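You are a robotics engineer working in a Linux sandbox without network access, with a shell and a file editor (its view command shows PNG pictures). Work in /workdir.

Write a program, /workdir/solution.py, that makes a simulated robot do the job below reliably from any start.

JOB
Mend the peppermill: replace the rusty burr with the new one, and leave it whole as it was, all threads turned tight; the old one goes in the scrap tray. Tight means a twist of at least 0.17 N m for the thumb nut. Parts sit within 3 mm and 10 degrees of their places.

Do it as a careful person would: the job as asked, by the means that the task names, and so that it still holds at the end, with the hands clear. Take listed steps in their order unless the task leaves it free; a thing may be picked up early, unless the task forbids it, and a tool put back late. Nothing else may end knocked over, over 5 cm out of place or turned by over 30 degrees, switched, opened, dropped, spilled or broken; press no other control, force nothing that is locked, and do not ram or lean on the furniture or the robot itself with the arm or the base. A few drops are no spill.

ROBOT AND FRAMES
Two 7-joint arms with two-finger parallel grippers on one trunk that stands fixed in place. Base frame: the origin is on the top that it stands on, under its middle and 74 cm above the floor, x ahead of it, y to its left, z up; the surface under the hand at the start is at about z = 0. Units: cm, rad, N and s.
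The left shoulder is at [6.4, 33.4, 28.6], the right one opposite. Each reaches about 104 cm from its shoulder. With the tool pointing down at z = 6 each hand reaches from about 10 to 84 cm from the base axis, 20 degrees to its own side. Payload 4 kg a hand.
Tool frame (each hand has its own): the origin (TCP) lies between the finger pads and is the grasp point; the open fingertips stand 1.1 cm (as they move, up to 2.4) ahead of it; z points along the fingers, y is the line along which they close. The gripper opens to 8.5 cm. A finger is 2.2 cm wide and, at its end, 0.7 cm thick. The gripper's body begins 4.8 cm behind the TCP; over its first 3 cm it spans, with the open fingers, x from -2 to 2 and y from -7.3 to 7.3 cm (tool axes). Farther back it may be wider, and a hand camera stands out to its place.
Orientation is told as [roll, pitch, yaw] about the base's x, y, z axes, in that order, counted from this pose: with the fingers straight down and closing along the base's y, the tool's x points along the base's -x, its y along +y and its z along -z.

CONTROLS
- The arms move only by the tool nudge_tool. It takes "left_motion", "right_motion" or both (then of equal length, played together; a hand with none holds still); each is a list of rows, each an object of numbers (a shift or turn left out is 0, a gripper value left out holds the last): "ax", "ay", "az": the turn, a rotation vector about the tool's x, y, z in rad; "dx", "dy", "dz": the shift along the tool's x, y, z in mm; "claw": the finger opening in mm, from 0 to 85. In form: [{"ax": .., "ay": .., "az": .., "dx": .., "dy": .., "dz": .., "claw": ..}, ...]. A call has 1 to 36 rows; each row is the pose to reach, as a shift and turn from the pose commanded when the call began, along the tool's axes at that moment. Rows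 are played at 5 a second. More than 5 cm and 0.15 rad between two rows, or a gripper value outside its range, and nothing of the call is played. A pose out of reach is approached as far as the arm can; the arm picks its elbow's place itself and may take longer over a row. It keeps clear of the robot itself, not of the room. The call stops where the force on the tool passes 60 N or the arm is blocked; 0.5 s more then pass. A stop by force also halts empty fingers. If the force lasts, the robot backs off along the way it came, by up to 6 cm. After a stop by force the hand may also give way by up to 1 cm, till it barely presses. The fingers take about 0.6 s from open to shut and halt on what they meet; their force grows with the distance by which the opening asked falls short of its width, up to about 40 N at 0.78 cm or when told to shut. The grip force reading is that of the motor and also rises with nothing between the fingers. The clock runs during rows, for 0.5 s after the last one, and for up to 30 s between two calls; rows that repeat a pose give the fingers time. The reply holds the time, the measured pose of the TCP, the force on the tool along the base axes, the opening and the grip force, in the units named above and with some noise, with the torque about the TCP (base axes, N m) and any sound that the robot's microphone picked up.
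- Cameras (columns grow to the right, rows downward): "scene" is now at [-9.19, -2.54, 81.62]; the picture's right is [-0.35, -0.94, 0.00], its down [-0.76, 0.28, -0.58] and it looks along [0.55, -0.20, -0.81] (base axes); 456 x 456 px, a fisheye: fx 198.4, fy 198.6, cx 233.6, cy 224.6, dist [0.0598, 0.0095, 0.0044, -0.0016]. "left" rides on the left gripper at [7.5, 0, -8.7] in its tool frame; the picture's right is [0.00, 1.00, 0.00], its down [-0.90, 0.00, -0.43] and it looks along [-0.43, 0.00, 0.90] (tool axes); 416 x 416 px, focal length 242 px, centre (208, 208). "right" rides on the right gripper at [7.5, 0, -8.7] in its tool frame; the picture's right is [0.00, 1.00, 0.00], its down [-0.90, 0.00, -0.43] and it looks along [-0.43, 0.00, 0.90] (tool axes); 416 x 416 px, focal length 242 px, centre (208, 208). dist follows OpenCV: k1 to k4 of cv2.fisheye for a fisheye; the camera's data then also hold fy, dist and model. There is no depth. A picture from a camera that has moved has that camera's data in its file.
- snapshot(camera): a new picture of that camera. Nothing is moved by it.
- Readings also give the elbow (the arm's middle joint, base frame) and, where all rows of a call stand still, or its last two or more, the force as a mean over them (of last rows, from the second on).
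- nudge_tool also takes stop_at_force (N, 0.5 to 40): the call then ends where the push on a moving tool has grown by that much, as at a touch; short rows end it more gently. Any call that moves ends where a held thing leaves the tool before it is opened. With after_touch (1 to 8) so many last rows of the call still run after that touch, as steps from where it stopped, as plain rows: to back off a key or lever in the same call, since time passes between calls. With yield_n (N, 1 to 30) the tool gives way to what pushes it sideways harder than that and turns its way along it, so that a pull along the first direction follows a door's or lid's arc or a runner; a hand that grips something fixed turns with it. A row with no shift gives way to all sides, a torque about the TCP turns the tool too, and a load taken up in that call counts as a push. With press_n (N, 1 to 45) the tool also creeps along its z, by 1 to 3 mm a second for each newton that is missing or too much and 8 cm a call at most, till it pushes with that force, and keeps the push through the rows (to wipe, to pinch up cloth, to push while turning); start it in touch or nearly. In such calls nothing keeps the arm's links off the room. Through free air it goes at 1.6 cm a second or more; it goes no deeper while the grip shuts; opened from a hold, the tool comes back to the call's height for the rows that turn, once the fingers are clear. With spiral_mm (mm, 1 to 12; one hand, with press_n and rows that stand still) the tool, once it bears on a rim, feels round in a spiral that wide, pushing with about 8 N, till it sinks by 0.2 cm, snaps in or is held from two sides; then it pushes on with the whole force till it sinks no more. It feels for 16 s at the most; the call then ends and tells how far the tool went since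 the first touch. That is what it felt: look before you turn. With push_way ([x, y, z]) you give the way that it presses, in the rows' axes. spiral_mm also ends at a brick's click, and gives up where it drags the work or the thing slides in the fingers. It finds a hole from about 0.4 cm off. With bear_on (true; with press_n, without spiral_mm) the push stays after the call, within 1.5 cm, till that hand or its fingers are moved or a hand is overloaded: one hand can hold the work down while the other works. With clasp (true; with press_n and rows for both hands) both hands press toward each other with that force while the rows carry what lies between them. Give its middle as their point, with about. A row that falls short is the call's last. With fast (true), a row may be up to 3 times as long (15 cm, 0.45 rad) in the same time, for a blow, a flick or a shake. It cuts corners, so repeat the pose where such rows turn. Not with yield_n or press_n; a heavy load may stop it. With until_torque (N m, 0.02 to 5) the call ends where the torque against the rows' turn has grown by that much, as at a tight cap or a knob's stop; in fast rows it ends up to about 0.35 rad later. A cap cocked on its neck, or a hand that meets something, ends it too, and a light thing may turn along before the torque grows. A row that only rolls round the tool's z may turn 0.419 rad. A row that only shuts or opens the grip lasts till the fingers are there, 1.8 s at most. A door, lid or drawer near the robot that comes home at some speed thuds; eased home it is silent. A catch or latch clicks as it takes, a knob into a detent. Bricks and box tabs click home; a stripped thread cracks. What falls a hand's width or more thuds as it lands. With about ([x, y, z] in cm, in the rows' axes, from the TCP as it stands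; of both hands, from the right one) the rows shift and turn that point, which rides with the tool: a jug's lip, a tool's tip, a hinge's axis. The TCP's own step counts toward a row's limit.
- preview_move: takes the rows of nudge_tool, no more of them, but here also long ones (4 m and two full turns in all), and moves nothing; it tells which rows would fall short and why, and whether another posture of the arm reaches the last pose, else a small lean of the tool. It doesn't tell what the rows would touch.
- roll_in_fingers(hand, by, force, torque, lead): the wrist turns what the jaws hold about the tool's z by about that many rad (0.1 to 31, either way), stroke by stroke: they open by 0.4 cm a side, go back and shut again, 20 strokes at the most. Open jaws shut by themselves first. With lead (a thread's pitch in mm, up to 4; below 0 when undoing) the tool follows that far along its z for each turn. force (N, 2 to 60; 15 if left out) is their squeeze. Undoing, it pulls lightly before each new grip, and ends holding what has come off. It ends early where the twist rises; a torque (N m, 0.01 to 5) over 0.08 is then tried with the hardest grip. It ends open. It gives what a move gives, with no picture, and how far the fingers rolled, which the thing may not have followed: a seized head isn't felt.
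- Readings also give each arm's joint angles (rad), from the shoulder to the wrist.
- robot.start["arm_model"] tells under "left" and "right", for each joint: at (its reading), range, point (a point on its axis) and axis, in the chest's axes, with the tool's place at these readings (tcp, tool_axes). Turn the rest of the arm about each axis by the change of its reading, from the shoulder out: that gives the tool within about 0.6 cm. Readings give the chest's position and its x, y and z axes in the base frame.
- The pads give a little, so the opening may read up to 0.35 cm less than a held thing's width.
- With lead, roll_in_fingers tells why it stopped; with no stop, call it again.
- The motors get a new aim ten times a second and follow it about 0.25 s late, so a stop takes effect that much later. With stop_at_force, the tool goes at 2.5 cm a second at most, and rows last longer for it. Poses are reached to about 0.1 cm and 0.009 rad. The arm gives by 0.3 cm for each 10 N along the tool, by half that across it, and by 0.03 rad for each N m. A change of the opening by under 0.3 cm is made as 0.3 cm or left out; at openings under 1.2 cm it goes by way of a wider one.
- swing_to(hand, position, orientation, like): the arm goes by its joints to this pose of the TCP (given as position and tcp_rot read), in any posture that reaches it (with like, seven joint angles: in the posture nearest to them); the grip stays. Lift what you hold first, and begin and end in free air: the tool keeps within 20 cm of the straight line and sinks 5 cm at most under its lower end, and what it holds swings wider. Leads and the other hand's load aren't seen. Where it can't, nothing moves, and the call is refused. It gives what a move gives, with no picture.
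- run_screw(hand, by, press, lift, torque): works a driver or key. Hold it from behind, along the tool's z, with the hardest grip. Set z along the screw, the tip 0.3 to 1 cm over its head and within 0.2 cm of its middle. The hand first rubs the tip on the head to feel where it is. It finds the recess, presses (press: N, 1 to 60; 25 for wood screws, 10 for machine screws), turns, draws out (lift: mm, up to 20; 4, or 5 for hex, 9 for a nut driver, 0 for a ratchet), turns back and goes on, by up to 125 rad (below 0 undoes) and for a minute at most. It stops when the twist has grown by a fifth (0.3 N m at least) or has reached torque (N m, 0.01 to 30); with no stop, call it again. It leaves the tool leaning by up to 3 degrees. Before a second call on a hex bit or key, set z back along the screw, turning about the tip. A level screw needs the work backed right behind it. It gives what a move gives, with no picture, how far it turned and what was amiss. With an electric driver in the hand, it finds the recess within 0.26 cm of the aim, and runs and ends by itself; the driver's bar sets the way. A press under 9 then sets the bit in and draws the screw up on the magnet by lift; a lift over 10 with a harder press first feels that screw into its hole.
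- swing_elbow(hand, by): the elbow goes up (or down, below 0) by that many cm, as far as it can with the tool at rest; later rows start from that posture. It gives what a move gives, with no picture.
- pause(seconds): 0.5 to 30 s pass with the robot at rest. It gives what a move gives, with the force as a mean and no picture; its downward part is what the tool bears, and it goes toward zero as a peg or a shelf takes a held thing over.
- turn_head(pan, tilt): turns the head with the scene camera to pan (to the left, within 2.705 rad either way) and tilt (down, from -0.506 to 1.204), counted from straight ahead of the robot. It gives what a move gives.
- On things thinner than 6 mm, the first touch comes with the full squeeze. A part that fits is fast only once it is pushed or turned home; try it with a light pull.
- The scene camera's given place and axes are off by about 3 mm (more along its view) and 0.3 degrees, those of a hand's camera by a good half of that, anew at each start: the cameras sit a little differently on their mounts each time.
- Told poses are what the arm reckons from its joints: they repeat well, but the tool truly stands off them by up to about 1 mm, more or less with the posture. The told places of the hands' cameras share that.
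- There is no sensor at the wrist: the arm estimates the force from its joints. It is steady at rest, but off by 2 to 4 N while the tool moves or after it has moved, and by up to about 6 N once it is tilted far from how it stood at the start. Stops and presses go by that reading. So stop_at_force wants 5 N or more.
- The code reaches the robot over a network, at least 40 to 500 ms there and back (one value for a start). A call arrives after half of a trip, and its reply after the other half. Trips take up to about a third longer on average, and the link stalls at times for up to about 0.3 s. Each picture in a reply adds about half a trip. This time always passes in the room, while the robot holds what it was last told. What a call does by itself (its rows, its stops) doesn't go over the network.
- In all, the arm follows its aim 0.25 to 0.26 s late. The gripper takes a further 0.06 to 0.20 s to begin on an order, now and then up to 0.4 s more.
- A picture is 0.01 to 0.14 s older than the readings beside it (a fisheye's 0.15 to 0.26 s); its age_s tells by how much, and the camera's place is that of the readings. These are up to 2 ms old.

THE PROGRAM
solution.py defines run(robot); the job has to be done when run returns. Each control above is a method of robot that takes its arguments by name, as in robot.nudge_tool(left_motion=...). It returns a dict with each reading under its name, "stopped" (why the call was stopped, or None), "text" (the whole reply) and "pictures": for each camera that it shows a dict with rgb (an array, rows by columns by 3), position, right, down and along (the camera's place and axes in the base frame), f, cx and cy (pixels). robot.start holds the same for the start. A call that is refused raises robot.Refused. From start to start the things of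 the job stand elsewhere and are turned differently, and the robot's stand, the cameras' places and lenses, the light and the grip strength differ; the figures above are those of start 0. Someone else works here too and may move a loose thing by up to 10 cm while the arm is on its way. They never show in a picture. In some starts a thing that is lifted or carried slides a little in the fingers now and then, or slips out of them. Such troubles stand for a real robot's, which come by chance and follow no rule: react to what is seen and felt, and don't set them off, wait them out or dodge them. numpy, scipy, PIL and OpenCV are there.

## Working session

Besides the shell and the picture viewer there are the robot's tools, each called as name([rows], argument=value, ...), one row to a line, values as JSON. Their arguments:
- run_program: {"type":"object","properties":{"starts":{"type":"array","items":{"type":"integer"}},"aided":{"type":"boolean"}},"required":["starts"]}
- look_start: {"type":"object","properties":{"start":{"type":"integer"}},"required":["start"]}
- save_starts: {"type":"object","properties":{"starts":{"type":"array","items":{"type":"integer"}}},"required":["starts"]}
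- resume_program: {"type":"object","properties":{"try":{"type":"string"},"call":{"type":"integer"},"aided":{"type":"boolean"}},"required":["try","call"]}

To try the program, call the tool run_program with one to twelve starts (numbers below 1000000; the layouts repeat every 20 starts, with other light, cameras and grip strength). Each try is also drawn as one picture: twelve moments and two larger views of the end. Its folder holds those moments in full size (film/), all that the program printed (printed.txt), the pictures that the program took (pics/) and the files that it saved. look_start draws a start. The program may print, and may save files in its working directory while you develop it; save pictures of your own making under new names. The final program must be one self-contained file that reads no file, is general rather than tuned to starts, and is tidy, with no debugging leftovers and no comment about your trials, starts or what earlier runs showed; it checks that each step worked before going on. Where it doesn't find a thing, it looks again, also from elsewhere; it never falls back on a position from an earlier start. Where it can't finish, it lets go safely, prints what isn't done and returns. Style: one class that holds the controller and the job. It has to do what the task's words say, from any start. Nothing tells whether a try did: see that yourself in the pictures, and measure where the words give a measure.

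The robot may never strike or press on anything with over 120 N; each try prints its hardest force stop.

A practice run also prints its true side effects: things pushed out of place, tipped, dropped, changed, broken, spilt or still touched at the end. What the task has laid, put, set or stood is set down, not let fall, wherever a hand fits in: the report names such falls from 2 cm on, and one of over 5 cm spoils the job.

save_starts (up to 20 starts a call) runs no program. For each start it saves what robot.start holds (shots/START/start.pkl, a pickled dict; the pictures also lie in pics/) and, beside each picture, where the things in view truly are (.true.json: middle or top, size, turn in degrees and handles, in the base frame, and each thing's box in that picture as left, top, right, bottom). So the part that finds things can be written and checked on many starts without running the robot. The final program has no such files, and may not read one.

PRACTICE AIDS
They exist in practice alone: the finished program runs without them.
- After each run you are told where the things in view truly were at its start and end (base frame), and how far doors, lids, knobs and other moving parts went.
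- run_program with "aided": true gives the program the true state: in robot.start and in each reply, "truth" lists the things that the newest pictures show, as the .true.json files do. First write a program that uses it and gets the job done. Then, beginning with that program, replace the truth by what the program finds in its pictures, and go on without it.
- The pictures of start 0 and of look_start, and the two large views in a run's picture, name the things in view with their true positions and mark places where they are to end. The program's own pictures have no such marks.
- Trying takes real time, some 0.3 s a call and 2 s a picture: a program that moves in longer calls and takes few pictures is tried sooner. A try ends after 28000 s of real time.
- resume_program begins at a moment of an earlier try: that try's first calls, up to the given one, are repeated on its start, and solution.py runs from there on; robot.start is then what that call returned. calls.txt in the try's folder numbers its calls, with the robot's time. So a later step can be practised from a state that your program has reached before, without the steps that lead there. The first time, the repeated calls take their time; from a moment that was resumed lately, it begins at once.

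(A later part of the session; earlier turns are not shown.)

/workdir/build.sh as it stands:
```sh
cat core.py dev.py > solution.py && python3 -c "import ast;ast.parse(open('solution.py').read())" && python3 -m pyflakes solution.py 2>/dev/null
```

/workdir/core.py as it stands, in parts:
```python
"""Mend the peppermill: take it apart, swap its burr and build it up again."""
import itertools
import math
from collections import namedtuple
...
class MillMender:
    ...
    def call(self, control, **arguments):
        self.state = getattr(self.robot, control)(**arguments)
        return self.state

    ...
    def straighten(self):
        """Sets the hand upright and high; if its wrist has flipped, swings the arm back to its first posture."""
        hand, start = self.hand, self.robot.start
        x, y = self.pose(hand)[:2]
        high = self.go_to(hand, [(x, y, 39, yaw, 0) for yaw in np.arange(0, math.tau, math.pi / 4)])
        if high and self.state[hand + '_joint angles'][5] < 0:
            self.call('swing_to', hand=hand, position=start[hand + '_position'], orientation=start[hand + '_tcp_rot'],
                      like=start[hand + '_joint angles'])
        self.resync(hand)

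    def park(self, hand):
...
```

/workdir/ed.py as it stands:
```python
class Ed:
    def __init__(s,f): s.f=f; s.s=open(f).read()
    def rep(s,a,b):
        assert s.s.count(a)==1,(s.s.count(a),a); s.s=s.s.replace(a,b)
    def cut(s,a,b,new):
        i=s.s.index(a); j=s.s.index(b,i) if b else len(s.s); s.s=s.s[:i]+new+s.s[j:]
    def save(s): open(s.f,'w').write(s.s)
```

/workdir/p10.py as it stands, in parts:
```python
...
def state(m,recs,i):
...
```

View /workdir/runs/039_start1001/film.png

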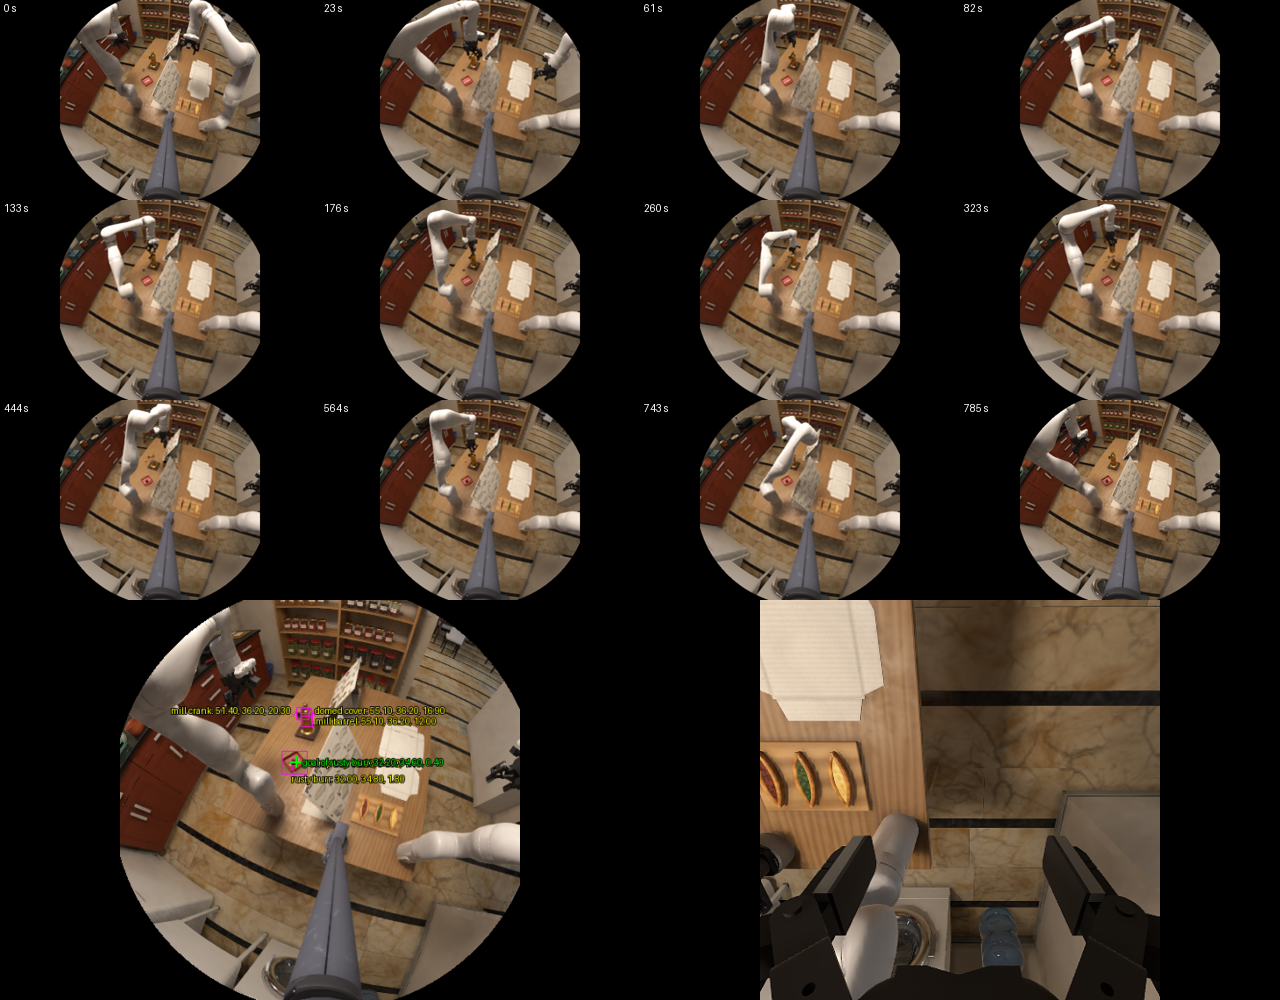

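View /workdir/runs/039_start1010/film.png

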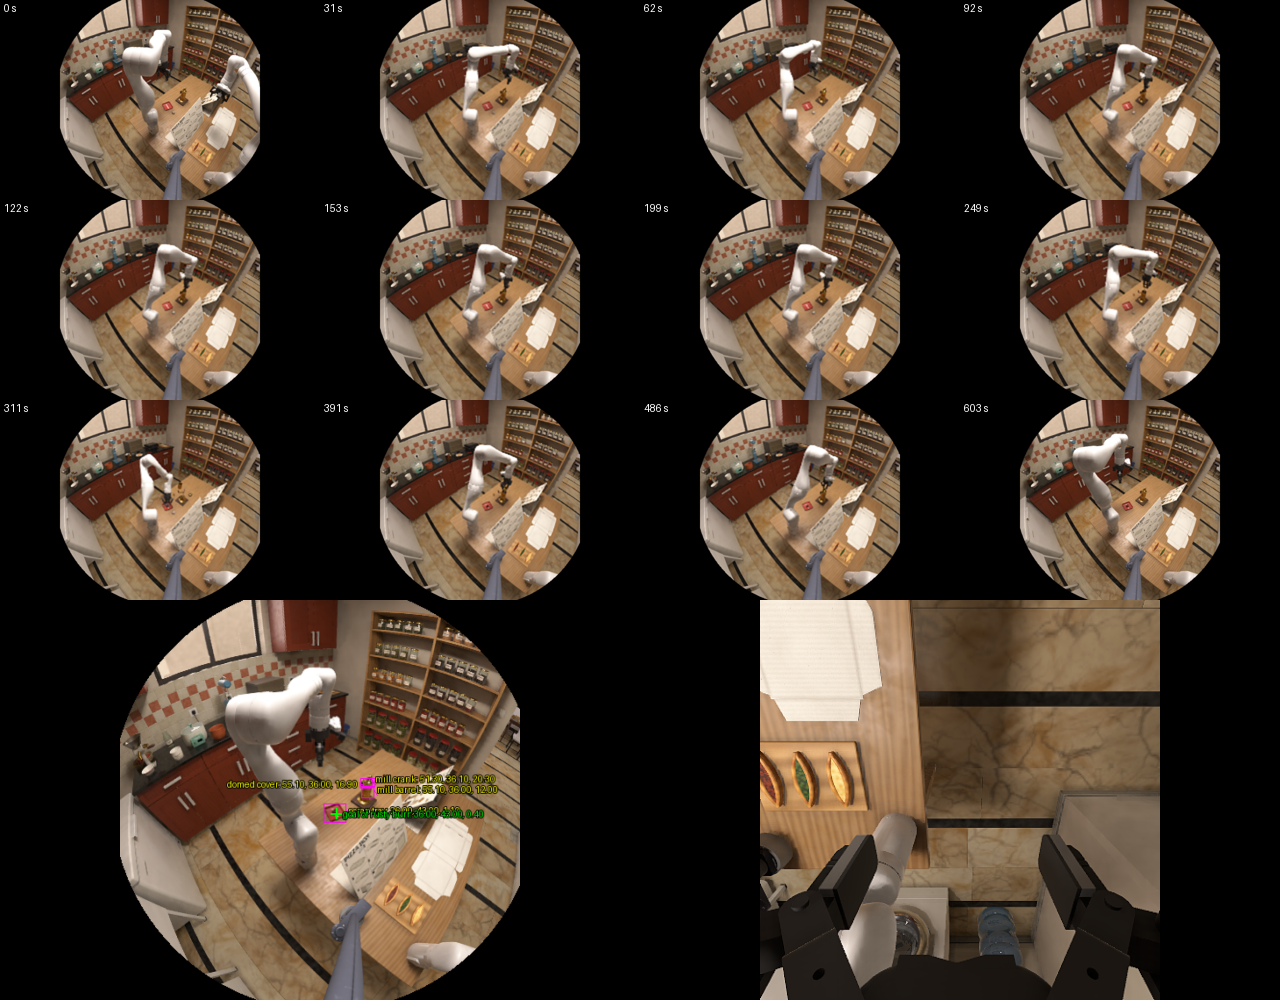

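```bash
cd /workdir && python3 - <<'E'
from ed import Ed
e=Ed('core.py')
e.rep("""        if high and self.state[hand + '_joint angles'][5] < 0:
            self.call('swing_to', hand=hand, position=start[hand + '_position'], orientation=start[hand + '_tcp_rot'],
                      like=start[hand + '_joint angles'])
""","""        if high and self.state[hand + '_joint angles'][5] < 0:
            with contextlib.suppress(self.robot.Refused):
                self.call('swing_to', hand=hand, position=start[hand + '_position'],
                          orientation=start[hand + '_tcp_rot'], like=start[hand + '_joint angles'])
""")
e.rep("import itertools\n","import contextlib\nimport itertools\n")
e.save()
E
python3 final.py; ls runs/039_start1010/film; python3 - <<'E'
from PIL import Image
import glob
f=sorted(glob.glob('/workdir/runs/039_start1010/film/*'))
print(f[-3:], Image.open(f[-1]).size)
ps=sorted(glob.glob('/workdir/runs/039_start1010/pics/*_left.png'))
print(len(ps))
ims=[Image.open(p).resize((312,312)) for p in ps[-20:]]
M=Image.new('RGB',(312*5,312*4))
for i,im in enumerate(ims): M.paste(im,(312*(i%5),312*(i//5)))
M.save('/workdir/v/m.png')
E
```

```text
1353 lines
00_0s.png
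01_31s.png
02_62s.png
03_92s.png
04_122s.png
05_153s.png
06_199s.png
07_249s.png
08_311s.png
09_391s.png
10_486s.png
11_603s.png
['/workdir/runs/039_start1010/film/09_391s.png', '/workdir/runs/039_start1010/film/10_486s.png', '/workdir/runs/039_start1010/film/11_603s.png'] (640, 400)
54
```

View /workdir/v/m.png

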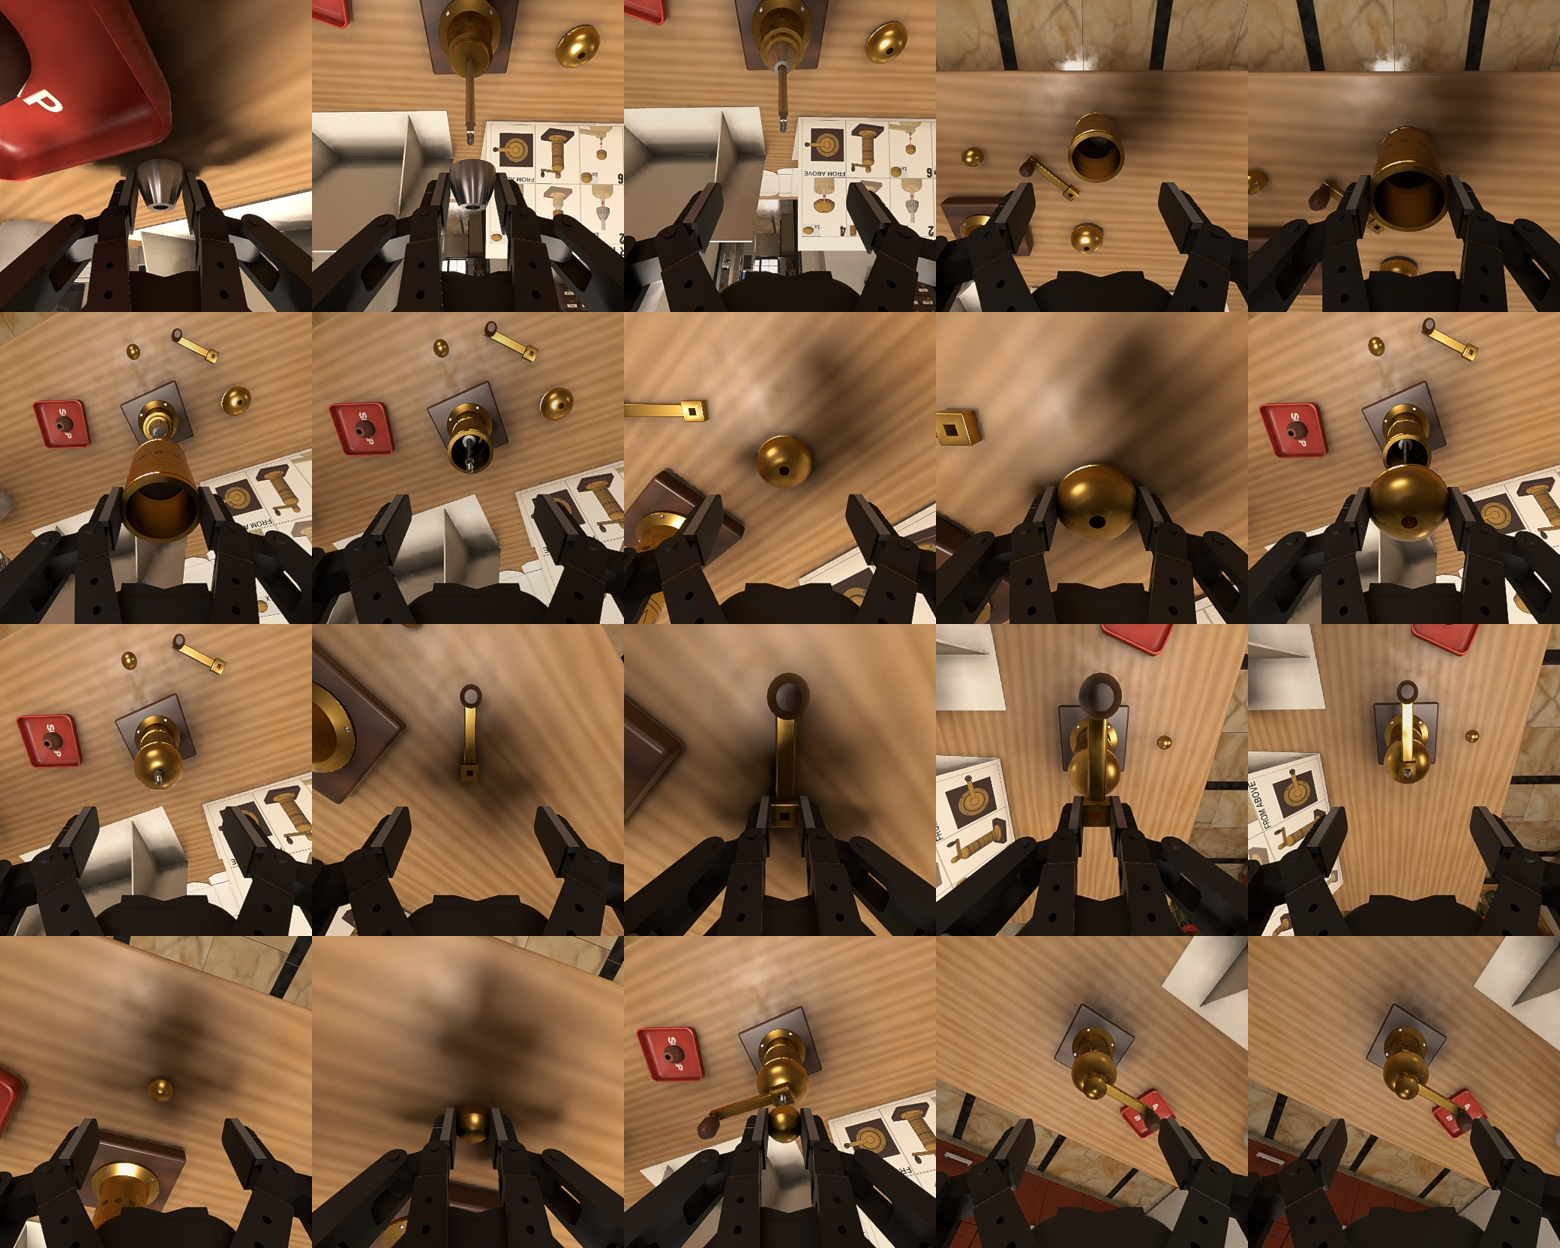

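```bash
cd /workdir && sh build.sh; wc -l solution.py; cat lg.sh ev.sh dl.sh
```

```text
1541 solution.py
# usage: lg.sh run  -> the events of a run
grep -v '^ *[0-9.]*   \. \|PIC\|   fit ' runs/$1/log.txt | cut -c1-${2:-170}
# usage: ev.sh run t0 t1
awk -v a=${2:-0} -v b=${3:-9999} '$1>=a && $1<=b' runs/$1/log.txt | grep -v '^ *[0-9.]*   \. \|PIC\|   fit \|mounted?\|  load' | sed -e 's/  */ /g' -e 's/| mill.*//' | cut -c1-${4:-140}
# usage: dl.sh run t0 t1 -> the calls between two times
awk -v a=$2 -v b=$3 '$1>=a && $1<=b' runs/$1/log.txt | sed -e 's/ q \[[^]]*\] e \[[^]]*\]//' -e 's/  */ /g' | cut -c1-${4:-200}
```

run_program(starts=[1000,1005,1007,1008], aided=true)

```text
start 1000: the program ran to its end; ended at 600 s after 343 calls; force stops 0; side effects: none; picture: runs/040_start1000/film.png
truly, at the start (base frame, cm): new burr middle [63.1, -22.2, 1.4], turned 57.0 degrees; mill barrel middle [50.0, -21.0, 12.0], turned 0.0 degrees; domed cover middle [50.0, -21.0, 16.9], turned 0.0 degrees; mill crank middle [53.7, -21.0, 20.4], turned 0.0 degrees; thumb nut middle [50.0, -21.0, 20.8], turned 0.0 degrees; mill scrap top [82.2, -15.2, 0.4], turned 19.0 degrees; leaflet middle [30.4, 6.5, 13.3], turned -8.0 degrees
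truly, at the end (base frame, cm): mill barrel middle [50.1, -20.9, 12.0], turned 5.0 degrees; domed cover middle [50.1, -20.9, 16.9], turned 0.0 degrees; mill crank middle [53.8, -21.0, 20.3], turned -2.0 degrees; mill scrap top [82.3, -15.2, 0.4], turned 19.0 degrees; white pizza box left front ear middle [24.6, 47.6, 0.2], turned to -0.0 degrees (shut 90.0, open 0.0); white pizza box left side middle [36.8, 47.6, 0.2], turned to 0.0 degrees (shut 90.0, open 0.0); white pizza box front wall middle [24.8, 36.0, 0.2], turned to -0.0 degrees (shut 90.0, open 0.0); white pizza box middle [36.8, 36.0, 0.2], turned -90.0 degrees; white pizza box wall top middle [22.0, 36.0, 0.2], turned to -0.0 degrees (shut 90.0, open 0.0); white pizza box inner wall middle [19.3, 36.0, 0.2], turned to 0.0 degrees (shut 90.0, open 0.0); white pizza box left back ear middle [48.9, 47.5, 0.2], turned to 0.0 degrees (shut 90.0, open 0.0)
truly, parts that move: white pizza box right back ear turns from 90 (shut) to 0 (open) degrees: 0 at the start, 0 to 0 on the way, 0 at the end; white pizza box right side turns from 90 (shut) to 0 (open) degrees: 0 at the start, 0 to 0 on the way, 0 at the end; white pizza box right lid wing turns from 90 (shut) to 0 (open) degrees: 0 at the start, 0 to 0 on the way, 0 at the end; white pizza box back wall turns from 90 (shut) to 0 (open) degrees: -0 at the start, -0 to -0 on the way, -0 at the end; white pizza box lid turns from 90 (shut) to 0 (open) degrees: 0 at the start, 0 to 0 on the way, 0 at the end; white pizza box right front ear turns from 90 (shut) to 0 (open) degrees: -0 at the start, -0 to -0 on the way, -0 at the end; white pizza box left back ear turns from 90 (shut) to 0 (open) degrees: 0 at the start, 0 to 0 on the way, 0 at the end; white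 pizza box left lid wing turns from 90 (shut) to 0 (open) degrees: 0 at the start, 0 to 0 on the way, 0 at the end
The mill has its new burr and is tight again; the rusty burr is in the scrap tray.
real 910 cpu 21 []

start 1005: the program ran to its end; ended at 651 s after 334 calls; force stops 0; side effects: none; picture: runs/040_start1005/film.png
truly, at the start (base frame, cm): new burr middle [68.6, -7.9, 1.4], turned -82.0 degrees; mill barrel middle [55.0, -16.0, 12.0], turned 0.0 degrees; domed cover middle [55.0, -16.0, 16.9], turned 0.0 degrees; mill crank middle [58.7, -16.0, 20.4], turned 0.0 degrees; thumb nut middle [55.0, -16.0, 20.8], turned 0.0 degrees; mill scrap top [89.1, -12.9, 0.4], turned -29.0 degrees; leaflet middle [32.9, 5.7, 13.3], turned 6.0 degrees; pepper mill base middle [55.0, -16.0, 10.3], turned 0.0 degrees
truly, at the end (base frame, cm): mill barrel middle [55.1, -16.0, 12.0], turned 0.0 degrees; domed cover middle [55.0, -16.0, 16.9], turned -1.0 degrees; mill crank middle [58.7, -16.1, 20.3], turned -1.0 degrees; mill scrap top [89.2, -12.9, 0.4], turned -29.0 degrees; white pizza box left front ear middle [29.6, 52.5, 0.2], turned to -0.0 degrees (shut 90.0, open 0.0); white pizza box front wall middle [29.8, 41.0, 0.2], turned to -0.0 degrees (shut 90.0, open 0.0); white pizza box wall top middle [27.0, 41.0, 0.2], turned to -0.0 degrees (shut 90.0, open 0.0); white pizza box inner wall middle [24.3, 41.0, 0.2], turned to 0.0 degrees (shut 90.0, open 0.0); white pizza box left side middle [41.8, 52.6, 0.2], turned to 0.0 degrees (shut 90.0, open 0.0); white pizza box middle [41.8, 41.0, 0.2], turned -90.0 degrees; white pizza box right front ear middle [29.6, 29.4, 0.2], turned to -0.0 degrees (shut 90.0, open 0.0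)
truly, parts that move: white pizza box right side turns from 90 (shut) to 0 (open) degrees: 0 at the start, 0 to 0 on the way, 0 at the end; white pizza box right back ear turns from 90 (shut) to 0 (open) degrees: 0 at the start, 0 to 0 on the way, 0 at the end; white pizza box right front ear turns from 90 (shut) to 0 (open) degrees: -0 at the start, -0 to -0 on the way, -0 at the end; white pizza box back wall turns from 90 (shut) to 0 (open) degrees: -0 at the start, -0 to -0 on the way, -0 at the end; white pizza box right lid wing turns from 90 (shut) to 0 (open) degrees: 0 at the start, 0 to 0 on the way, 0 at the end; white pizza box lid turns from 90 (shut) to 0 (open) degrees: 0 at the start, 0 to 0 on the way, 0 at the end; white pizza box left back ear turns from 90 (shut) to 0 (open) degrees: 0 at the start, 0 to 0 on the way, 0 at the end; white pizza box front wall turns from 90 (shut) to 0 (open) degrees: -0 at the start, -0 to -0 on the way, -0 at the end
The mill has its new burr and is tight again; the rusty burr is in the scrap tray.
real 948 cpu 20 []

start 1007: the program ran to its end; ended at 694 s after 318 calls; force stops 0; side effects: none; picture: runs/040_start1007/film.png
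truly, at the start (base frame, cm): new burr middle [12.7, -7.5, 1.4], turned 166.0 degrees; mill barrel middle [14.0, 5.0, 12.0], turned -90.0 degrees; domed cover middle [14.0, 5.0, 16.9], turned -90.0 degrees; mill crank middle [14.0, 1.3, 20.4], turned -90.0 degrees; thumb nut middle [14.0, 5.0, 20.8], turned -90.0 degrees; mill scrap top [5.6, -18.4, 0.4], turned 85.0 degrees; leaflet middle [35.6, 31.0, 13.3], turned -101.0 degrees; leaflet middle [39.1, -21.0, 13.3], turned 90.0 degrees; pepper mill base middle [14.0, 5.0, 10.3], turned -90.0 degrees
truly, at the end (base frame, cm): new burr middle [14.1, 5.1, 10.1], turned -158.0 degrees; mill barrel middle [14.0, 5.1, 12.0], turned -90.0 degrees; domed cover middle [14.0, 5.1, 16.9], turned -91.0 degrees; mill crank middle [14.0, 1.3, 20.3], turned -92.0 degrees; thumb nut middle [14.0, 5.0, 20.8], turned -128.0 degrees; rusty burr middle [7.1, -18.3, 1.8], turned -157.0 degrees; mill scrap top [5.6, -18.4, 0.4], turned 85.0 degrees; leaflet middle [35.6, 31.0, 13.3], turned -101.0 degrees; leaflet middle [39.1, -21.0, 13.3], turned 90.0 degrees
truly, parts that move: white pizza box right side turns from 90 (shut) to 0 (open) degrees: 0 at the start, 0 to 0 on the way, 0 at the end; white pizza box right front ear turns from 90 (shut) to 0 (open) degrees: -0 at the start, -0 to -0 on the way, -0 at the end; white pizza box right back ear turns from 90 (shut) to 0 (open) degrees: 0 at the start, 0 to 0 on the way, 0 at the end; white pizza box front wall turns from 90 (shut) to 0 (open) degrees: -0 at the start, -0 to -0 on the way, -0 at the end; white pizza box wall top turns from 90 (shut) to 0 (open) degrees: -0 at the start, -0 to -0 on the way, -0 at the end; white pizza box inner wall turns from 90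 (shut) to 0 (open) degrees: 0 at the start, 0 to 0 on the way, 0 at the end; white pizza box right lid wing turns from 90 (shut) to 0 (open) degrees: 0 at the start, 0 to 0 on the way, 0 at the end
The mill has its new burr and is tight again; the rusty burr is in the scrap tray.
real 987 cpu 19 []

start 1008: the program ran to its end; ended at 653 s after 378 calls; force stops 0; side effects: none; picture: runs/040_start1008/film.png
truly, at the start (base frame, cm): new burr middle [71.0, -25.4, 1.4], turned -71.0 degrees; mill barrel middle [55.0, -16.0, 12.0], turned 0.0 degrees; domed cover middle [55.0, -16.0, 16.9], turned 0.0 degrees; mill crank middle [58.7, -16.0, 20.4], turned 0.0 degrees; thumb nut middle [55.0, -16.0, 20.8], turned 0.0 degrees; mill scrap top [85.5, -20.5, 0.4], turned 35.0 degrees; leaflet middle [35.4, 10.4, 13.3], turned -1.0 degrees; pepper mill base middle [55.0, -16.0, 10.3], turned 0.0 degrees
truly, at the end (base frame, cm): mill barrel middle [55.0, -15.9, 12.0], turned -1.0 degrees; domed cover middle [55.0, -15.9, 16.9], turned -1.0 degrees; mill crank middle [58.7, -16.0, 20.3], turned -2.0 degrees; white pizza box left front ear middle [29.6, 52.6, 0.2], turned to -0.0 degrees (shut 90.0, open 0.0); white pizza box front wall middle [29.8, 41.0, 0.2], turned to -0.0 degrees (shut 90.0, open 0.0); white pizza box wall top middle [27.0, 41.0, 0.2], turned to -0.0 degrees (shut 90.0, open 0.0); white pizza box inner wall middle [24.3, 41.0, 0.2], turned to 0.0 degrees (shut 90.0, open 0.0); white pizza box left side middle [41.8, 52.6, 0.2], turned to 0.0 degrees (shut 90.0, open 0.0); white pizza box middle [41.8, 41.0, 0.2], turned -90.0 degrees; white pizza box right front ear middle [29.6, 29.4, 0.2], turned to -0.0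 degrees (shut 90.0, open 0.0)
truly, parts that move: white pizza box right back ear turns from 90 (shut) to 0 (open) degrees: 0 at the start, 0 to 0 on the way, 0 at the end; white pizza box right side turns from 90 (shut) to 0 (open) degrees: 0 at the start, 0 to 0 on the way, 0 at the end; white pizza box right front ear turns from 90 (shut) to 0 (open) degrees: -0 at the start, -0 to -0 on the way, -0 at the end; white pizza box right lid wing turns from 90 (shut) to 0 (open) degrees: 0 at the start, 0 to 0 on the way, 0 at the end; white pizza box back wall turns from 90 (shut) to 0 (open) degrees: -0 at the start, -0 to -0 on the way, -0 at the end; white pizza box lid turns from 90 (shut) to 0 (open) degrees: 0 at the start, 0 to 0 on the way, 0 at the end; white pizza box left back ear turns from 90 (shut) to 0 (open) degrees: 0 at the start, 0 to 0 on the way, 0 at the end; white pizza box front wall turns from 90 (shut) to 0 (open) degrees: -0 at the start, -0 to -0 on the way, -0 at the end
The mill has its new burr and is tight again; the rusty burr is in the scrap tray.
real 944 cpu 24 ['search nut', 'search nut']
```

```bash
cd /workdir && python3 final.py; sh ev.sh 040_start1008 0 9999 170; echo; sh dl.sh 040_start1005 470 660 190
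```

```text
1353 lines
 0.0 preview 
 3.2 preview 
 7.7 preview 
 10.8 preview 
 15.3 preview 
 21.8 preview 
 26.2 preview 
 29.6 preview 
 33.0 preview 
 36.5 CAL [ 55.17 -15.89 -0.28 0.12 -0.27] [-0.2 -0.2 -0.1 -0.1] 0.08
 36.5 FOUND mill [ 55.17 -15.89 0. -0. ] err [ 0.17 0.11 0. -0.14] tilt 0
 36.5 FOUND tray [ 85.83 -20.24 0. 0.59] err [ 0.33 0.26 0. -1.35] tilt 0
 36.5 FOUND new burr [ 70.99 -25.04 0. 0. ] err [-0.01 0.36 0. 0. ] tilt 0
 36.5 TRANSFER nut table
 36.5 preview 
 36.5 preview 
 46.3 SPOT nut True [ 55.15 -15.89 19.7 0. ] err [0.15 0.11 0. 0. ] tilt 0 
 183.0 LOST nut
 183.0 SEARCH nut
 186.1 preview 
 188.0 SEARCHED nut [ 55.09 -15.88 20.34 0. ] err [ 0.09 0.12 0.04 -0. ] tilt 0
 188.0 preview 
 188.0 preview 
 189.8 SPOT nut True [ 55.14 -15.84 20.34 0.01] err [ 0.14 0.16 0.04 -0. ] tilt 0 
 221.7 preview 
 224.9 OVER table True [in hand [0.18, -0.17, -0.08] tilt 0] 
 231.9 SPOT nut True [ 41.1 -15.55 0. -0.37] err [0.2 0.05 0. 0. ] tilt 0 
 231.9 TRANSFER crank table
 231.9 preview 
 231.9 preview 
 239.6 SPOT crank True [ 55.18 -15.91 18.5 -0.01] err [ 0.26 0.09 0. -0.33] tilt 5 
 246.7 preview 
 249.8 OVER table True [in hand [-0.45, 0.18, -0.71] tilt 5] 
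 257.6 SPOT crank True [ 55.4 -30.06 0. 0. ] err [0.22 0.04 0. 0. ] tilt 0 
 257.6 TRANSFER cover table
 257.6 preview 
 257.6 preview 
 261.5 SPOT cover True [ 55.16 -15.86 15.4 0.01] err [0.16 0.04 0. 0. ] tilt 0 
 270.0 preview 
 273.4 OVER table True [in hand [-0.09, -0.07, 0.03] tilt 0] 
 280.4 SPOT cover True [ 43.57 -28.67 0. -0.78] err [0.17 0.03 0. 0. ] tilt 0 
 280.4 TRANSFER barrel table
 280.4 preview 
 280.4 preview 
 283.6 SPOT barrel True [ 55.14 -15.88 8. 0. ] err [0.14 0.12 0. 0. ] tilt 0 
 293.2 preview 
 296.8 OVER table True [in hand [-0.19, -0.05, 0.37] tilt 0] 
 303.5 SPOT barrel True [34.01 -8.16 0. -1.18] err [0.11 0.04 0. 0. ] tilt 0 
 303.5 TRANSFER old burr tray
 303.5 preview 
 303.5 preview 
 305.9 SPOT old burr True [ 55.07 -15.85 8.7 -0.01] err [ 0.07 0.15 0. -0. ] tilt 0 
 321.2 preview 
 325.6 OVER tray True [in hand [-0.12, 0.13, 0.06] tilt 0] [ 85.97 -20.24 0. 0.6 ] err [ 0.47 0.26 0. -0.42] tilt 0
 332.8 SPOT old burr True [ 86.04 -19.88 0.4 -1.58] err [ 0.14 0.12 0. -0. ] tilt 0 
 332.8 TRANSFER new burr mill
 332.8 preview 
 332.8 preview 
 335.8 SPOT new burr True [ 71.17 -25.3 0. 0. ] err [0.17 0.1 0. 0. ] tilt 0 
 345.1 preview 
 348.3 OVER mill True [in hand [0.03, 0.15, 0.05] tilt 0] [ 55.12 -15.83 0. -0.01] err [ 0.12 0.17 0. -0.33] tilt 0
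 356.3 MOUNT new burr 0.01
 360.4 SPOT new burr True [ 55.14 -15.81 8.7 0. ] err [0.24 0.09 0. 0. ] tilt 0 
 360.4 TRANSFER barrel mill
 360.4 preview 
 360.4 preview 
 363.8 SPOT barrel True [34.01 -8.17 0. -1.18] err [0.11 0.03 0. 0. ] tilt 0 
 370.3 preview 
 373.9 OVER mill True [in hand [-0.05, 0.21, -0.01] tilt 0] [ 55.19 -15.9 0. -0. ] err [ 0.19 0.1 0. -0.28] tilt 0
 382.1 MOUNT barrel 0.05
 386.4 SPOT barrel True [ 55.19 -15.9 8. -0.01] err [ 0.19 0.1 0. -0. ] tilt 0 
 386.4 TRANSFER cover mill
 386.4 preview 
 386.4 preview 
 389.6 SPOT cover True [ 43.57 -28.62 0. -0.78] err [0.17 0.08 0. 0. ] tilt 0 
 396.2 preview 
 399.3 OVER mill True [in hand [-0.18, 0.0, 0.08] tilt 0] [ 55.22 -15.87 0. 0.01] err [0.22 0.13 0. 0.37] tilt 0
 402.4 MOUNT cover 4.12
 409.1 MOUNT cover 0.03
 412.9 SPOT cover True [ 55.14 -15.87 15.4 0. ] err [0.14 0.13 0. 0. ] tilt 0 
 412.9 TRANSFER crank mill
 412.9 preview 
 412.9 preview 
 417.3 SPOT crank True [ 55.42 -30.03 0. 0. ] err [0.24 0.07 0. 0. ] tilt 0 
 424.6 preview 
 427.6 OVER mill True [in hand [-0.19, -0.01, -0.04] tilt 0] [ 55.12 -15.85 0. -0. ] err [ 0.12 0.15 0. -0.2 ] tilt 0
 431.2 MOUNT crank 0.0
 435.0 SPOT crank True [ 55.16 -15.88 18.5 0.01] err [0.24 0.02 0. 0.71] tilt 5 
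 435.0 TRANSFER nut mill
 435.0 preview 
 435.0 preview 
 439.0 SPOT nut True [ 41.1 -15.53 0. -0.37] err [0.2 0.07 0. 0. ] tilt 0 
 445.6 preview 
 448.0 LOST nut
 448.0 OVER mill False [ 55.16 -15.88 0. 0. ] err [0.16 0.12 0. 0.28] tilt 0
 448.0 SEARCH nut
 450.9 preview 
 455.1 preview 
 458.7 preview 
 462.4 preview 
 465.8 preview 
 469.2 preview 
 472.6 INSPECT nut 4 [ 46.67 -27.41 0. -0.05] [0.64 0.54 0.58 0.41]
 472.6 INSPECTED nut 0 true [46.5, -27.5, 1.1] 0
 472.6 SEARCHED nut [ 46.67 -27.41 0. -0.05] err [ 0.17 0.09 0. -0. ] tilt 0
 472.6 preview 
 472.6 preview 
 478.2 SPOT nut True [ 46.67 -27.43 0. -0.05] err [ 0.17 0.07 0. -0. ] tilt 0 
 484.9 preview 
 488.2 OVER mill True [in hand [0.04, -0.14, -0.0] tilt 1] [ 55.13 -15.83 0. 0.03] err [0.13 0.17 0. 1.57] tilt 0
 491.0 MOUNT nut -0.03
 648.0 SPOT nut True [ 55.1 -15.81 19.7 -0.03] err [0.1 0.09 0. 0. ] tilt 0 
 648.0 SPOT crank True [ 55.1 -15.81 18.5 -0.02] err [0.12 0.06 0. 0.59] tilt 0 
 649.3 preview 

 470.0 . nudge r {'stop_at_force': 7} [55.57, -16.62, 24.15] [-0.007, 0.007, 2.309] F [-0.9, 1.1, -2.2] w 2.49 [in hand [-0.18, 0.14, -0.05] tilt 0]
 473.9 . nudge r [55.7, -15.95, 24.19] [0.011, 0.002, -1.978] F [-1.0, 0.1, 0.4] w 2.49 [in hand [-0.01, 0.05, -0.01] tilt 1]
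 475.4 . nudge r {'stop_at_force': 5} [55.67, -15.95, 23.3] [0.01, 0.0, -1.981] F [-0.6, -0.2, 2.4] w 2.49 4 (right hand): TOUCH [in hand [0.01, 0.08, -0.1] tilt 1]
 485.1 . nudge r {'press_n': 6, 'spiral_mm': 4, 'push_way': [0.0, 0.0, 1.0]} [55.25, -15.72, 22.98] [0.004, -0.007, -1.983] F [-1.5, 1.1, 0.7] w 2.49 2 (right hand): it sank and bears again,
 486.3 . nudge r {'stop_at_force': 5} [55.25, -15.72, 22.98] [0.005, -0.007, -1.983] F [0.4, 1.4, 1.3] w 2.49 2 (right hand): TOUCH [in hand [0.06, -0.0, -0.12] tilt 0]
 486.3 MOUNT nut -0.12
 490.2 . nudge r [55.38, -16.47, 22.94] [-0.004, -0.005, 2.3] F [2.5, 1.5, -0.9] w 2.43 [in hand [-0.12, 0.17, -0.16] tilt 0]
 491.7 . nudge r {'stop_at_force': 7} [55.38, -16.46, 22.94] [0.0, -0.009, 2.299] F [1.6, 1.1, -1.3] w 2.43 4 (right hand): TOUCH [in hand [-0.1, 0.17, -0.16] tilt 0]
 492.7 . nudge r [55.38, -16.46, 22.94] [0.0, -0.009, 2.299] F [1.7, 1.2, -1.2] w 2.43 [in hand [-0.1, 0.17, -0.16] tilt 0]
 494.0 . nudge r [55.25, -16.45, 22.96] [0.0, -0.009, 2.299] F [-0.8, 0.6, -0.2] w 3.59 [in hand [-0.01, 0.08, -0.14] tilt 0]
 495.1 . nudge r [55.25, -16.13, 23.16] [-0.002, -0.009, 2.681] F [-0.3, 0.3, 1.0] w 3.59 [in hand [0.19, 0.22, 0.06] tilt 0]
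 496.4 . nudge r [55.22, -16.21, 23.13] [0.0, -0.009, 2.679] F [-1.6, -1.4, 1.2] w 2.49 [in hand [0.13, 0.04, 0.03] tilt 0]
 497.4 . nudge r [55.28, -16.08, 23.15] [0.0, -0.009, 2.679] F [-0.6, 0.1, 0.5] w 3.59 [in hand [0.14, 0.18, 0.05] tilt 0]
 499.7 . nudge r [55.25, -16.15, 23.14] [-0.007, 0.003, -2.019] F [-0.4, 1.2, -0.6] w 3.59 [in hand [0.42, -0.14, 0.04] tilt 0]
 500.9 . nudge r [55.1, -16.09, 23.15] [-0.011, 0.003, -2.019] F [-2.6, 1.5, 0.5] w 2.49 [in hand [0.34, 0.07, 0.05] tilt 0]
 502.0 . nudge r [55.21, -16.22, 23.16] [-0.011, 0.004, -2.028] F [-0.2, 1.2, 0.2] w 3.59 [in hand [0.4, -0.08, 0.06] tilt 0]
 504.4 . nudge r [55.15, -16.11, 23.1] [0.007, 0.009, -0.407] F [-0.8, 0.6, 0.5] w 3.59 [in hand [0.51, 0.06, 0.0] tilt 0]
 505.4 . nudge r [55.15, -16.15, 23.09] [0.005, 0.009, -0.409] F [-1.0, 0.4, 0.3] w 2.49 [in hand [0.57, 0.19, -0.01] tilt 0]
 513.5 . nudge r {'press_n': 4} [55.14, -16.12, 23.01] [0.005, -0.009, 1.072] F [-2.2, 0.0, 3.9] w 2.49 [in hand [0.38, 0.29, 0.01] tilt 0]
 514.9 . nudge r [55.14, -16.13, 23.0] [0.005, -0.008, 1.074] F [-0.7, 0.5, 0.0] w 3.59 [in hand [0.37, 0.3, 0.0] tilt 0]
 520.3 . nudge r [55.08, -16.17, 22.79] [0.009, 0.007, -0.407] F [-0.7, 0.7, 0.6] w 3.59 [in hand [0.52, 0.23, -0.21] tilt 0]
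 521.3 . nudge r [55.1, -16.15, 22.85] [0.009, 0.007, -0.419] F [-0.2, 0.4, 0.4] w 2.49 [in hand [0.53, 0.2, -0.15] tilt 0]
 529.4 . nudge r {'press_n': 4} [55.09, -16.15, 22.74] [0.005, -0.009, 1.07] F [-1.0, 1.0, 4.5] w 2.49 [in hand [0.33, 0.26, -0.16] tilt 0]
 530.6 . nudge r [55.1, -16.19, 22.6] [0.005, -0.009, 1.07] F [0.4, 1.1, 1.3] w 3.55 [in hand [0.3, 0.29, -0.3] tilt 0]
 535.9 . nudge r [55.06, -16.12, 22.79] [0.007, 0.005, -0.415] F [-0.2, 1.2, -0.8] w 3.55 [in hand [0.49, 0.19, -0.11] tilt 0]
 537.2 . nudge r [55.07, -16.13, 22.75] [0.005, 0.005, -0.417] F [0.1, 0.9, -0.1] w 2.49 [in hand [0.5, 0.2, -0.15] tilt 0]
 545.3 . nudge r {'press_n': 4} [55.1, -16.15, 22.64] [0.004, -0.005, 1.068] F [-2.0, 0.8, 3.7] w 2.49 [in hand [0.33, 0.28, -0.16] tilt 0]
 546.3 . nudge r [55.1, -16.17, 22.43] [0.007, -0.003, 1.066] F [-1.7, 0.9, 0.5] w 3.51 [in hand [0.3, 0.28, -0.37] tilt 0]
 551.8 . nudge r [55.03, -16.14, 22.68] [0.007, 0.007, -0.415] F [-1.0, 0.8, -0.4] w 3.51 [in hand [0.46, 0.22, -0.12] tilt 0]
 553.0 . nudge r [55.03, -16.12, 22.7] [0.007, 0.007, -0.412] F [-1.0, 0.7, 0.0] w 2.43 [in hand [0.45, 0.21, -0.1] tilt 0]
 561.0 . nudge r {'press_n': 4} [55.06, -16.2, 22.61] [0.004, -0.004, 1.072] F [-3.0, -1.3, 3.6] w 2.43 [in hand [0.26, 0.27, -0.19] tilt 0]
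 562.5 . nudge r [55.05, -16.2, 22.61] [0.004, -0.004, 1.072] F [-1.2, 0.7, -0.6] w 3.59 [in hand [0.26, 0.26, -0.19] tilt 0]
 567.8 . nudge r [55.04, -16.07, 22.55] [0.01, 0.005, -0.414] F [-1.5, 0.8, -0.9] w 3.59 [in hand [0.45, 0.15, -0.25] tilt 0]
 569.0 . nudge r [55.0, -16.1, 22.53] [0.005, 0.003, -0.415] F [-0.9, 0.6, -1.0] w 2.39 [in hand [0.43, 0.21, -0.27] tilt 0]
 577.1 . nudge r {'press_n': 4} [55.05, -16.22, 22.43] [0.005, -0.005, 1.07] F [-2.6, -1.2, 5.3] w 2.43 [in hand [0.24, 0.26, -0.27] tilt 0]
 578.6 . nudge r [55.04, -16.22, 22.42] [0.005, -0.005, 1.07] F [-1.1, 1.1, 0.7] w 3.59 [in hand [0.24, 0.26, -0.28] tilt 0]
 583.9 . nudge r [55.05, -16.05, 22.54] [0.004, 0.011, -0.415] F [-0.7, 0.7, -0.5] w 3.59 [in hand [0.43, 0.14, -0.16] tilt 0]
 585.1 . nudge r [55.03, -16.1, 22.53] [0.002, 0.003, -0.421] F [-1.2, -1.9, 0.0] w 2.39 [in hand [0.46, 0.2, -0.17] tilt 0]
 593.1 . nudge r {'press_n': 4} [55.07, -16.21, 22.4] [0.003, 0.002, 1.072] F [-2.8, -2.7, 3.0] w 2.39 [in hand [0.19, 0.19, -0.2] tilt 0]
 594.6 . nudge r [55.07, -16.21, 22.4] [0.003, 0.0, 1.072] F [-0.3, 1.0, 0.4] w 3.59 [in hand [0.2, 0.19, -0.2] tilt 0]
 599.9 . nudge r [55.04, -15.95, 22.53] [0.007, 0.01, -0.412] F [-1.1, 1.0, 0.5] w 3.59 [in hand [0.3, 0.09, -0.07] tilt 0]
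 601.0 . nudge r [55.01, -16.08, 22.54] [0.003, 0.01, -0.415] F [-1.2, -0.1, 0.6] w 2.39 [in hand [0.32, 0.23, -0.06] tilt 0]
 609.0 . nudge r {'press_n': 4} [55.09, -16.18, 22.4] [0.003, 0.002, 1.066] F [-3.9, -3.1, 4.6] w 2.43 [in hand [0.23, 0.2, -0.1] tilt 0]
 610.5 . nudge r [55.09, -16.18, 22.4] [0.003, 0.002, 1.066] F [-1.1, 1.5, 0.3] w 3.59 [in hand [0.23, 0.2, -0.1] tilt 0]
 614.6 . nudge r [55.07, -15.92, 22.38] [-0.003, 0.004, -1.606] F [-1.3, 1.8, -0.7] w 3.59 [in hand [0.31, 0.17, -0.12] tilt 0]
 631.4 . roll_ r {'by': 10.0, 'force': 20.0, 'lead': 1.0, 'torque': 0.33} [55.1, -16.11, 22.38] [-0.002, -0.01, 2.933] F [-0.9, 0.7, -0.5] w 3.8 the twist at the wrist rose to the torque ask
 642.6 . roll_ r {'by': 1.0, 'force': 20.0, 'lead': 1.0, 'torque': 0.33} [55.06, -16.1, 22.39] [0.0, -0.012, 2.92] F [-0.9, 1.6, -0.4] w 3.55 the twist at the wrist rose to the torque asked 
 643.6 . nudge r [55.06, -16.1, 22.39] [0.0, -0.012, 2.92] F [-0.9, 1.7, -0.4] w 4.16 
 644.9 . nudge r [55.05, -16.09, 25.93] [0.0, -0.012, 2.92] F [-1.2, 1.8, -2.5] w 4.16 
 646.2 . nudge r [54.99, -16.11, 28.87] [-0.002, -0.012, 2.918] F [-0.1, 1.7, -1.4] w 8.51 
 646.2 PIC 49 spot nut
 646.2 fit mill 0 [ 55.25 -16.13 0. -0.03] 1 0.48 0.32
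 646.2 mounted? nut [19.7 0.36 75.12 69.02]
 646.2 SPOT nut True [ 55.25 -16.13 19.7 -0.03] err [ 0.25 -0.13 0. -0. ] tilt 0 | mill [ 55.25 -16.13 0. -0.03] err [ 0.25 -0.13 0. -1.74] tilt 0
 646.2 PIC 50 spot crank
 646.2 fit mill 0 [ 55.2 -16.08 0. -0.04] 1 0.53 0.35
 646.2 mounted? crank [18.5 0.44 77.39 42.23]
 646.2 SPOT crank True [ 55.2 -16.08 18.5 -0.03] err [ 0.22 -0.04 0. -0.48] tilt 0 | mill [ 55.2 -16.08 0. -0.04] err [ 0.2 -0.08 0. -2.08] tilt 0
 647.8 . nudge r [54.99, -16.11, 28.86] [-0.002, -0.012, 2.918] F [-0.3, 1.6, -1.6] w 8.51 
 647.8 preview 
 650.9 . nudge r [29.97, -48.05, 39.95] [-0.002, -0.002, 3.142] F [-1.0, 1.8, -0.2] w 8.51 
```

```bash
cd /workdir && sh dl.sh 040_start1005 440 470 210; echo; sh dl.sh 040_start1008 168 192 210
```

```text
 440.6 . nudge r [55.23, -16.12, 21.03] [0.007, -0.011, -3.14] F [-0.7, 1.5, 0.0] w 3.65 
 442.0 . nudge r [55.68, -16.19, 25.77] [-0.004, -0.002, -3.14] F [0.0, 0.1, -1.3] w 3.65 
 443.4 . nudge r [55.69, -16.23, 28.79] [-0.002, 0.0, -3.14] F [-0.2, 0.9, 0.6] w 8.47 
 443.4 PIC 45 spot crank
 443.4 fit mill 0 [ 55.29 -16.18 0. -0.01] 1 0.54 0.16
 443.4 mounted? crank [18.5 0.47 81.05 40.57]
 443.4 SPOT crank True [ 55.29 -16.18 18.5 0. ] err [ 0.37 -0.08 0. 0.16] tilt 5 | mill [ 55.29 -16.18 0. -0.01] err [ 0.29 -0.18 0. -0.55] tilt 0
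 443.4 TRANSFER nut mill
 443.4 preview 
 443.4 preview 
 445.2 . nudge r [48.41, -17.74, 28.68] [-0.002, 0.005, -3.141] F [0.7, 1.5, -0.7] w 8.47 
 447.1 . nudge r [41.42, -19.15, 8.61] [-0.007, 0.007, 2.363] F [-0.4, 1.5, 0.3] w 8.47 
 447.1 PIC 46 spot nut
 447.1 fit nut 0 [ 41.11 -19.1 0. -0.38] 1 0.62 1.0
 447.1 SPOT nut True [ 41.11 -19.1 0. -0.38] err [ 0.21 -0. 0. -0. ] tilt 0 | mill 
 449.0 . nudge r [41.41, -19.12, 5.32] [-0.005, 0.007, 2.367] F [-1.1, 0.3, 1.0] w 4.2 
 450.9 . nudge r {'stop_at_force': 9} [41.49, -19.19, 2.75] [-0.007, 0.007, 2.367] F [-2.2, 1.4, 1.5] w 4.2 
 452.6 . nudge r [41.47, -19.19, 2.73] [-0.005, 0.009, 2.367] F [-2.3, 1.5, 1.6] w 2.49 
 452.6 PIC 47 spot nut
 452.6 load nut [-0.08 -0.13 0. ] 0.48
 454.3 . nudge r [41.45, -19.17, 6.71] [-0.007, 0.007, 2.366] F [-1.2, 1.6, -2.2] w 2.49 [in hand [-0.13, 0.13, -0.09] tilt 0]
 454.3 preview 
 456.9 . nudge r [48.55, -17.6, 25.88] [0.002, 0.007, -2.95] F [-1.5, 0.5, -2.2] w 2.49 [in hand [-0.06, 0.04, -0.12] tilt 0]
 459.1 . nudge r [55.78, -16.0, 25.94] [0.009, 0.0, -1.977] F [-2.0, 0.9, -0.1] w 2.49 [in hand [0.05, 0.06, -0.06] tilt 1]
 461.2 . swing r {'by': 9.705878782672002} [55.79, -15.99, 25.95] [0.009, 0.002, -1.981] F [-0.5, 1.1, -0.7] w 2.49 [in hand [0.03, 0.05, -0.05] tilt 1]
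 461.2 PIC 48 over mill nut
 461.2 load nut [ 0. 0. -0.02] 0.22
 461.2 fit mill 0 [ 55.16 -16.13 0. 0.02] 1 0.57 0.41
 461.2 OVER mill True [in hand [0.03, 0.05, -0.05] tilt 1] [ 55.16 -16.13 0. 0.02] err [ 0.16 -0.13 0. 0.96] tilt 0
 462.6 . nudge r [55.66, -16.01, 24.44] [0.009, 0.002, -1.981] F [-0.7, 1.5, 0.4] w 2.49 [in hand [0.06, 0.07, -0.06] tilt 1]
 464.3 . nudge r {'stop_at_force': 5} [55.68, -15.91, 23.3] [0.009, 0.0, -1.981] F [-1.3, 1.0, 0.7] w 2.49 5 (right hand): TOUCH [in hand [0.06, 0.05, -0.1] tilt 1]
 464.3 MOUNT nut 0.2
 468.1 . nudge r [55.58, -16.7, 23.3] [-0.007, 0.007, 2.306] F [-0.8, 1.5, -0.8] w 2.49 [in hand [-0.11, 0.09, -0.1] tilt 0]
 470.0 . nudge r {'stop_at_force': 7} [55.57, -16.62, 24.15] [-0.007, 0.007, 2.309] F [-0.9, 1.1, -2.2] w 2.49 [in hand [-0.18, 0.14, -0.05] tilt 0]

 170.1 . nudge r [55.0, -16.03, 22.77] [0.0, 0.0, 1.079] F [0.2, 0.5, -0.9] w 3.55 
 171.1 . nudge r [55.0, -15.97, 22.8] [0.0, 0.002, 1.079] F [-0.4, 0.1, -0.9] w 2.48 
 179.0 . nudge r {'press_n': 4} [55.01, -15.94, 22.89] [0.0, 0.0, -0.4] F [-1.2, 0.4, 5.1] w 2.48 
 179.9 . nudge r [55.01, -15.94, 22.89] [0.0, 0.0, -0.4] F [-1.2, 0.5, 5.0] w 2.48 
 181.7 . nudge r {'stop_at_force': 7} [55.01, -16.03, 23.55] [-0.004, -0.002, -0.4] F [-0.6, 0.5, -0.9] w 2.48 
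 181.7 PIC 11 spot nut
 181.7 load nut [-0.25 0.08 0. ] 0.49
 183.0 . nudge r [55.03, -16.06, 25.94] [-0.002, -0.002, -0.402] F [-0.7, -0.9, -1.4] w 0.0 3 (right hand): the held thing left the tool [in hand [0.28, -0.03, 2.84] tilt 0]
 183.0 LOST nut
 183.0 SEARCH nut
 184.6 . nudge r [55.02, -16.06, 25.89] [-0.003, -0.002, -0.402] F [-0.7, -0.8, -1.4] w 8.47 
 186.1 . pause r {'seconds': 1.0} [55.02, -16.06, 25.89] [-0.003, -0.002, -0.402] F [-0.7, -0.8, -1.3] w 8.47 
 186.1 preview 
 187.2 . nudge r [54.98, -16.04, 31.48] [-0.003, -0.004, -0.447] F [-0.8, -0.8, -1.0] w 8.47 
 188.0 . nudge r [55.0, -16.03, 31.44] [-0.005, -0.002, -0.447] F [-0.9, -0.9, -0.7] w 8.47 
 188.0 PIC 12 search nut
 188.0 fit mill 0 [ 55.09 -15.88 0. 0. ] 1 0.57 0.45
 188.0 mounted? nut [20.34 0.4 88.75 75.92]
 188.0 SEARCHED nut [ 55.09 -15.88 20.34 0. ] err [ 0.09 0.12 0.04 -0. ] tilt 0
 188.0 preview 
 188.0 preview 
 189.8 . nudge r [55.02, -15.85, 29.04] [-0.004, -0.002, -0.778] F [-1.8, -0.1, -1.4] w 8.47 
 189.8 PIC 13 spot nut
 189.8 fit mill 0 [ 55.14 -15.84 0. 0.01] 1 0.58 0.43
 189.8 mounted? nut [20.34 0.5 98.64 78.02]
 189.8 SPOT nut True [ 55.14 -15.84 20.34 0.01] err [ 0.14 0.16 0.04 -0. ] tilt 0 | mill [ 55.14 -15.84 0. 0.01] err [0.14 0.16 0. 0.68] tilt 0
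 191.8 . nudge r [55.12, -15.85, 25.71] [-0.004, -0.002, -0.777] F [0.0, -0.6, -0.9] w 4.2 
```

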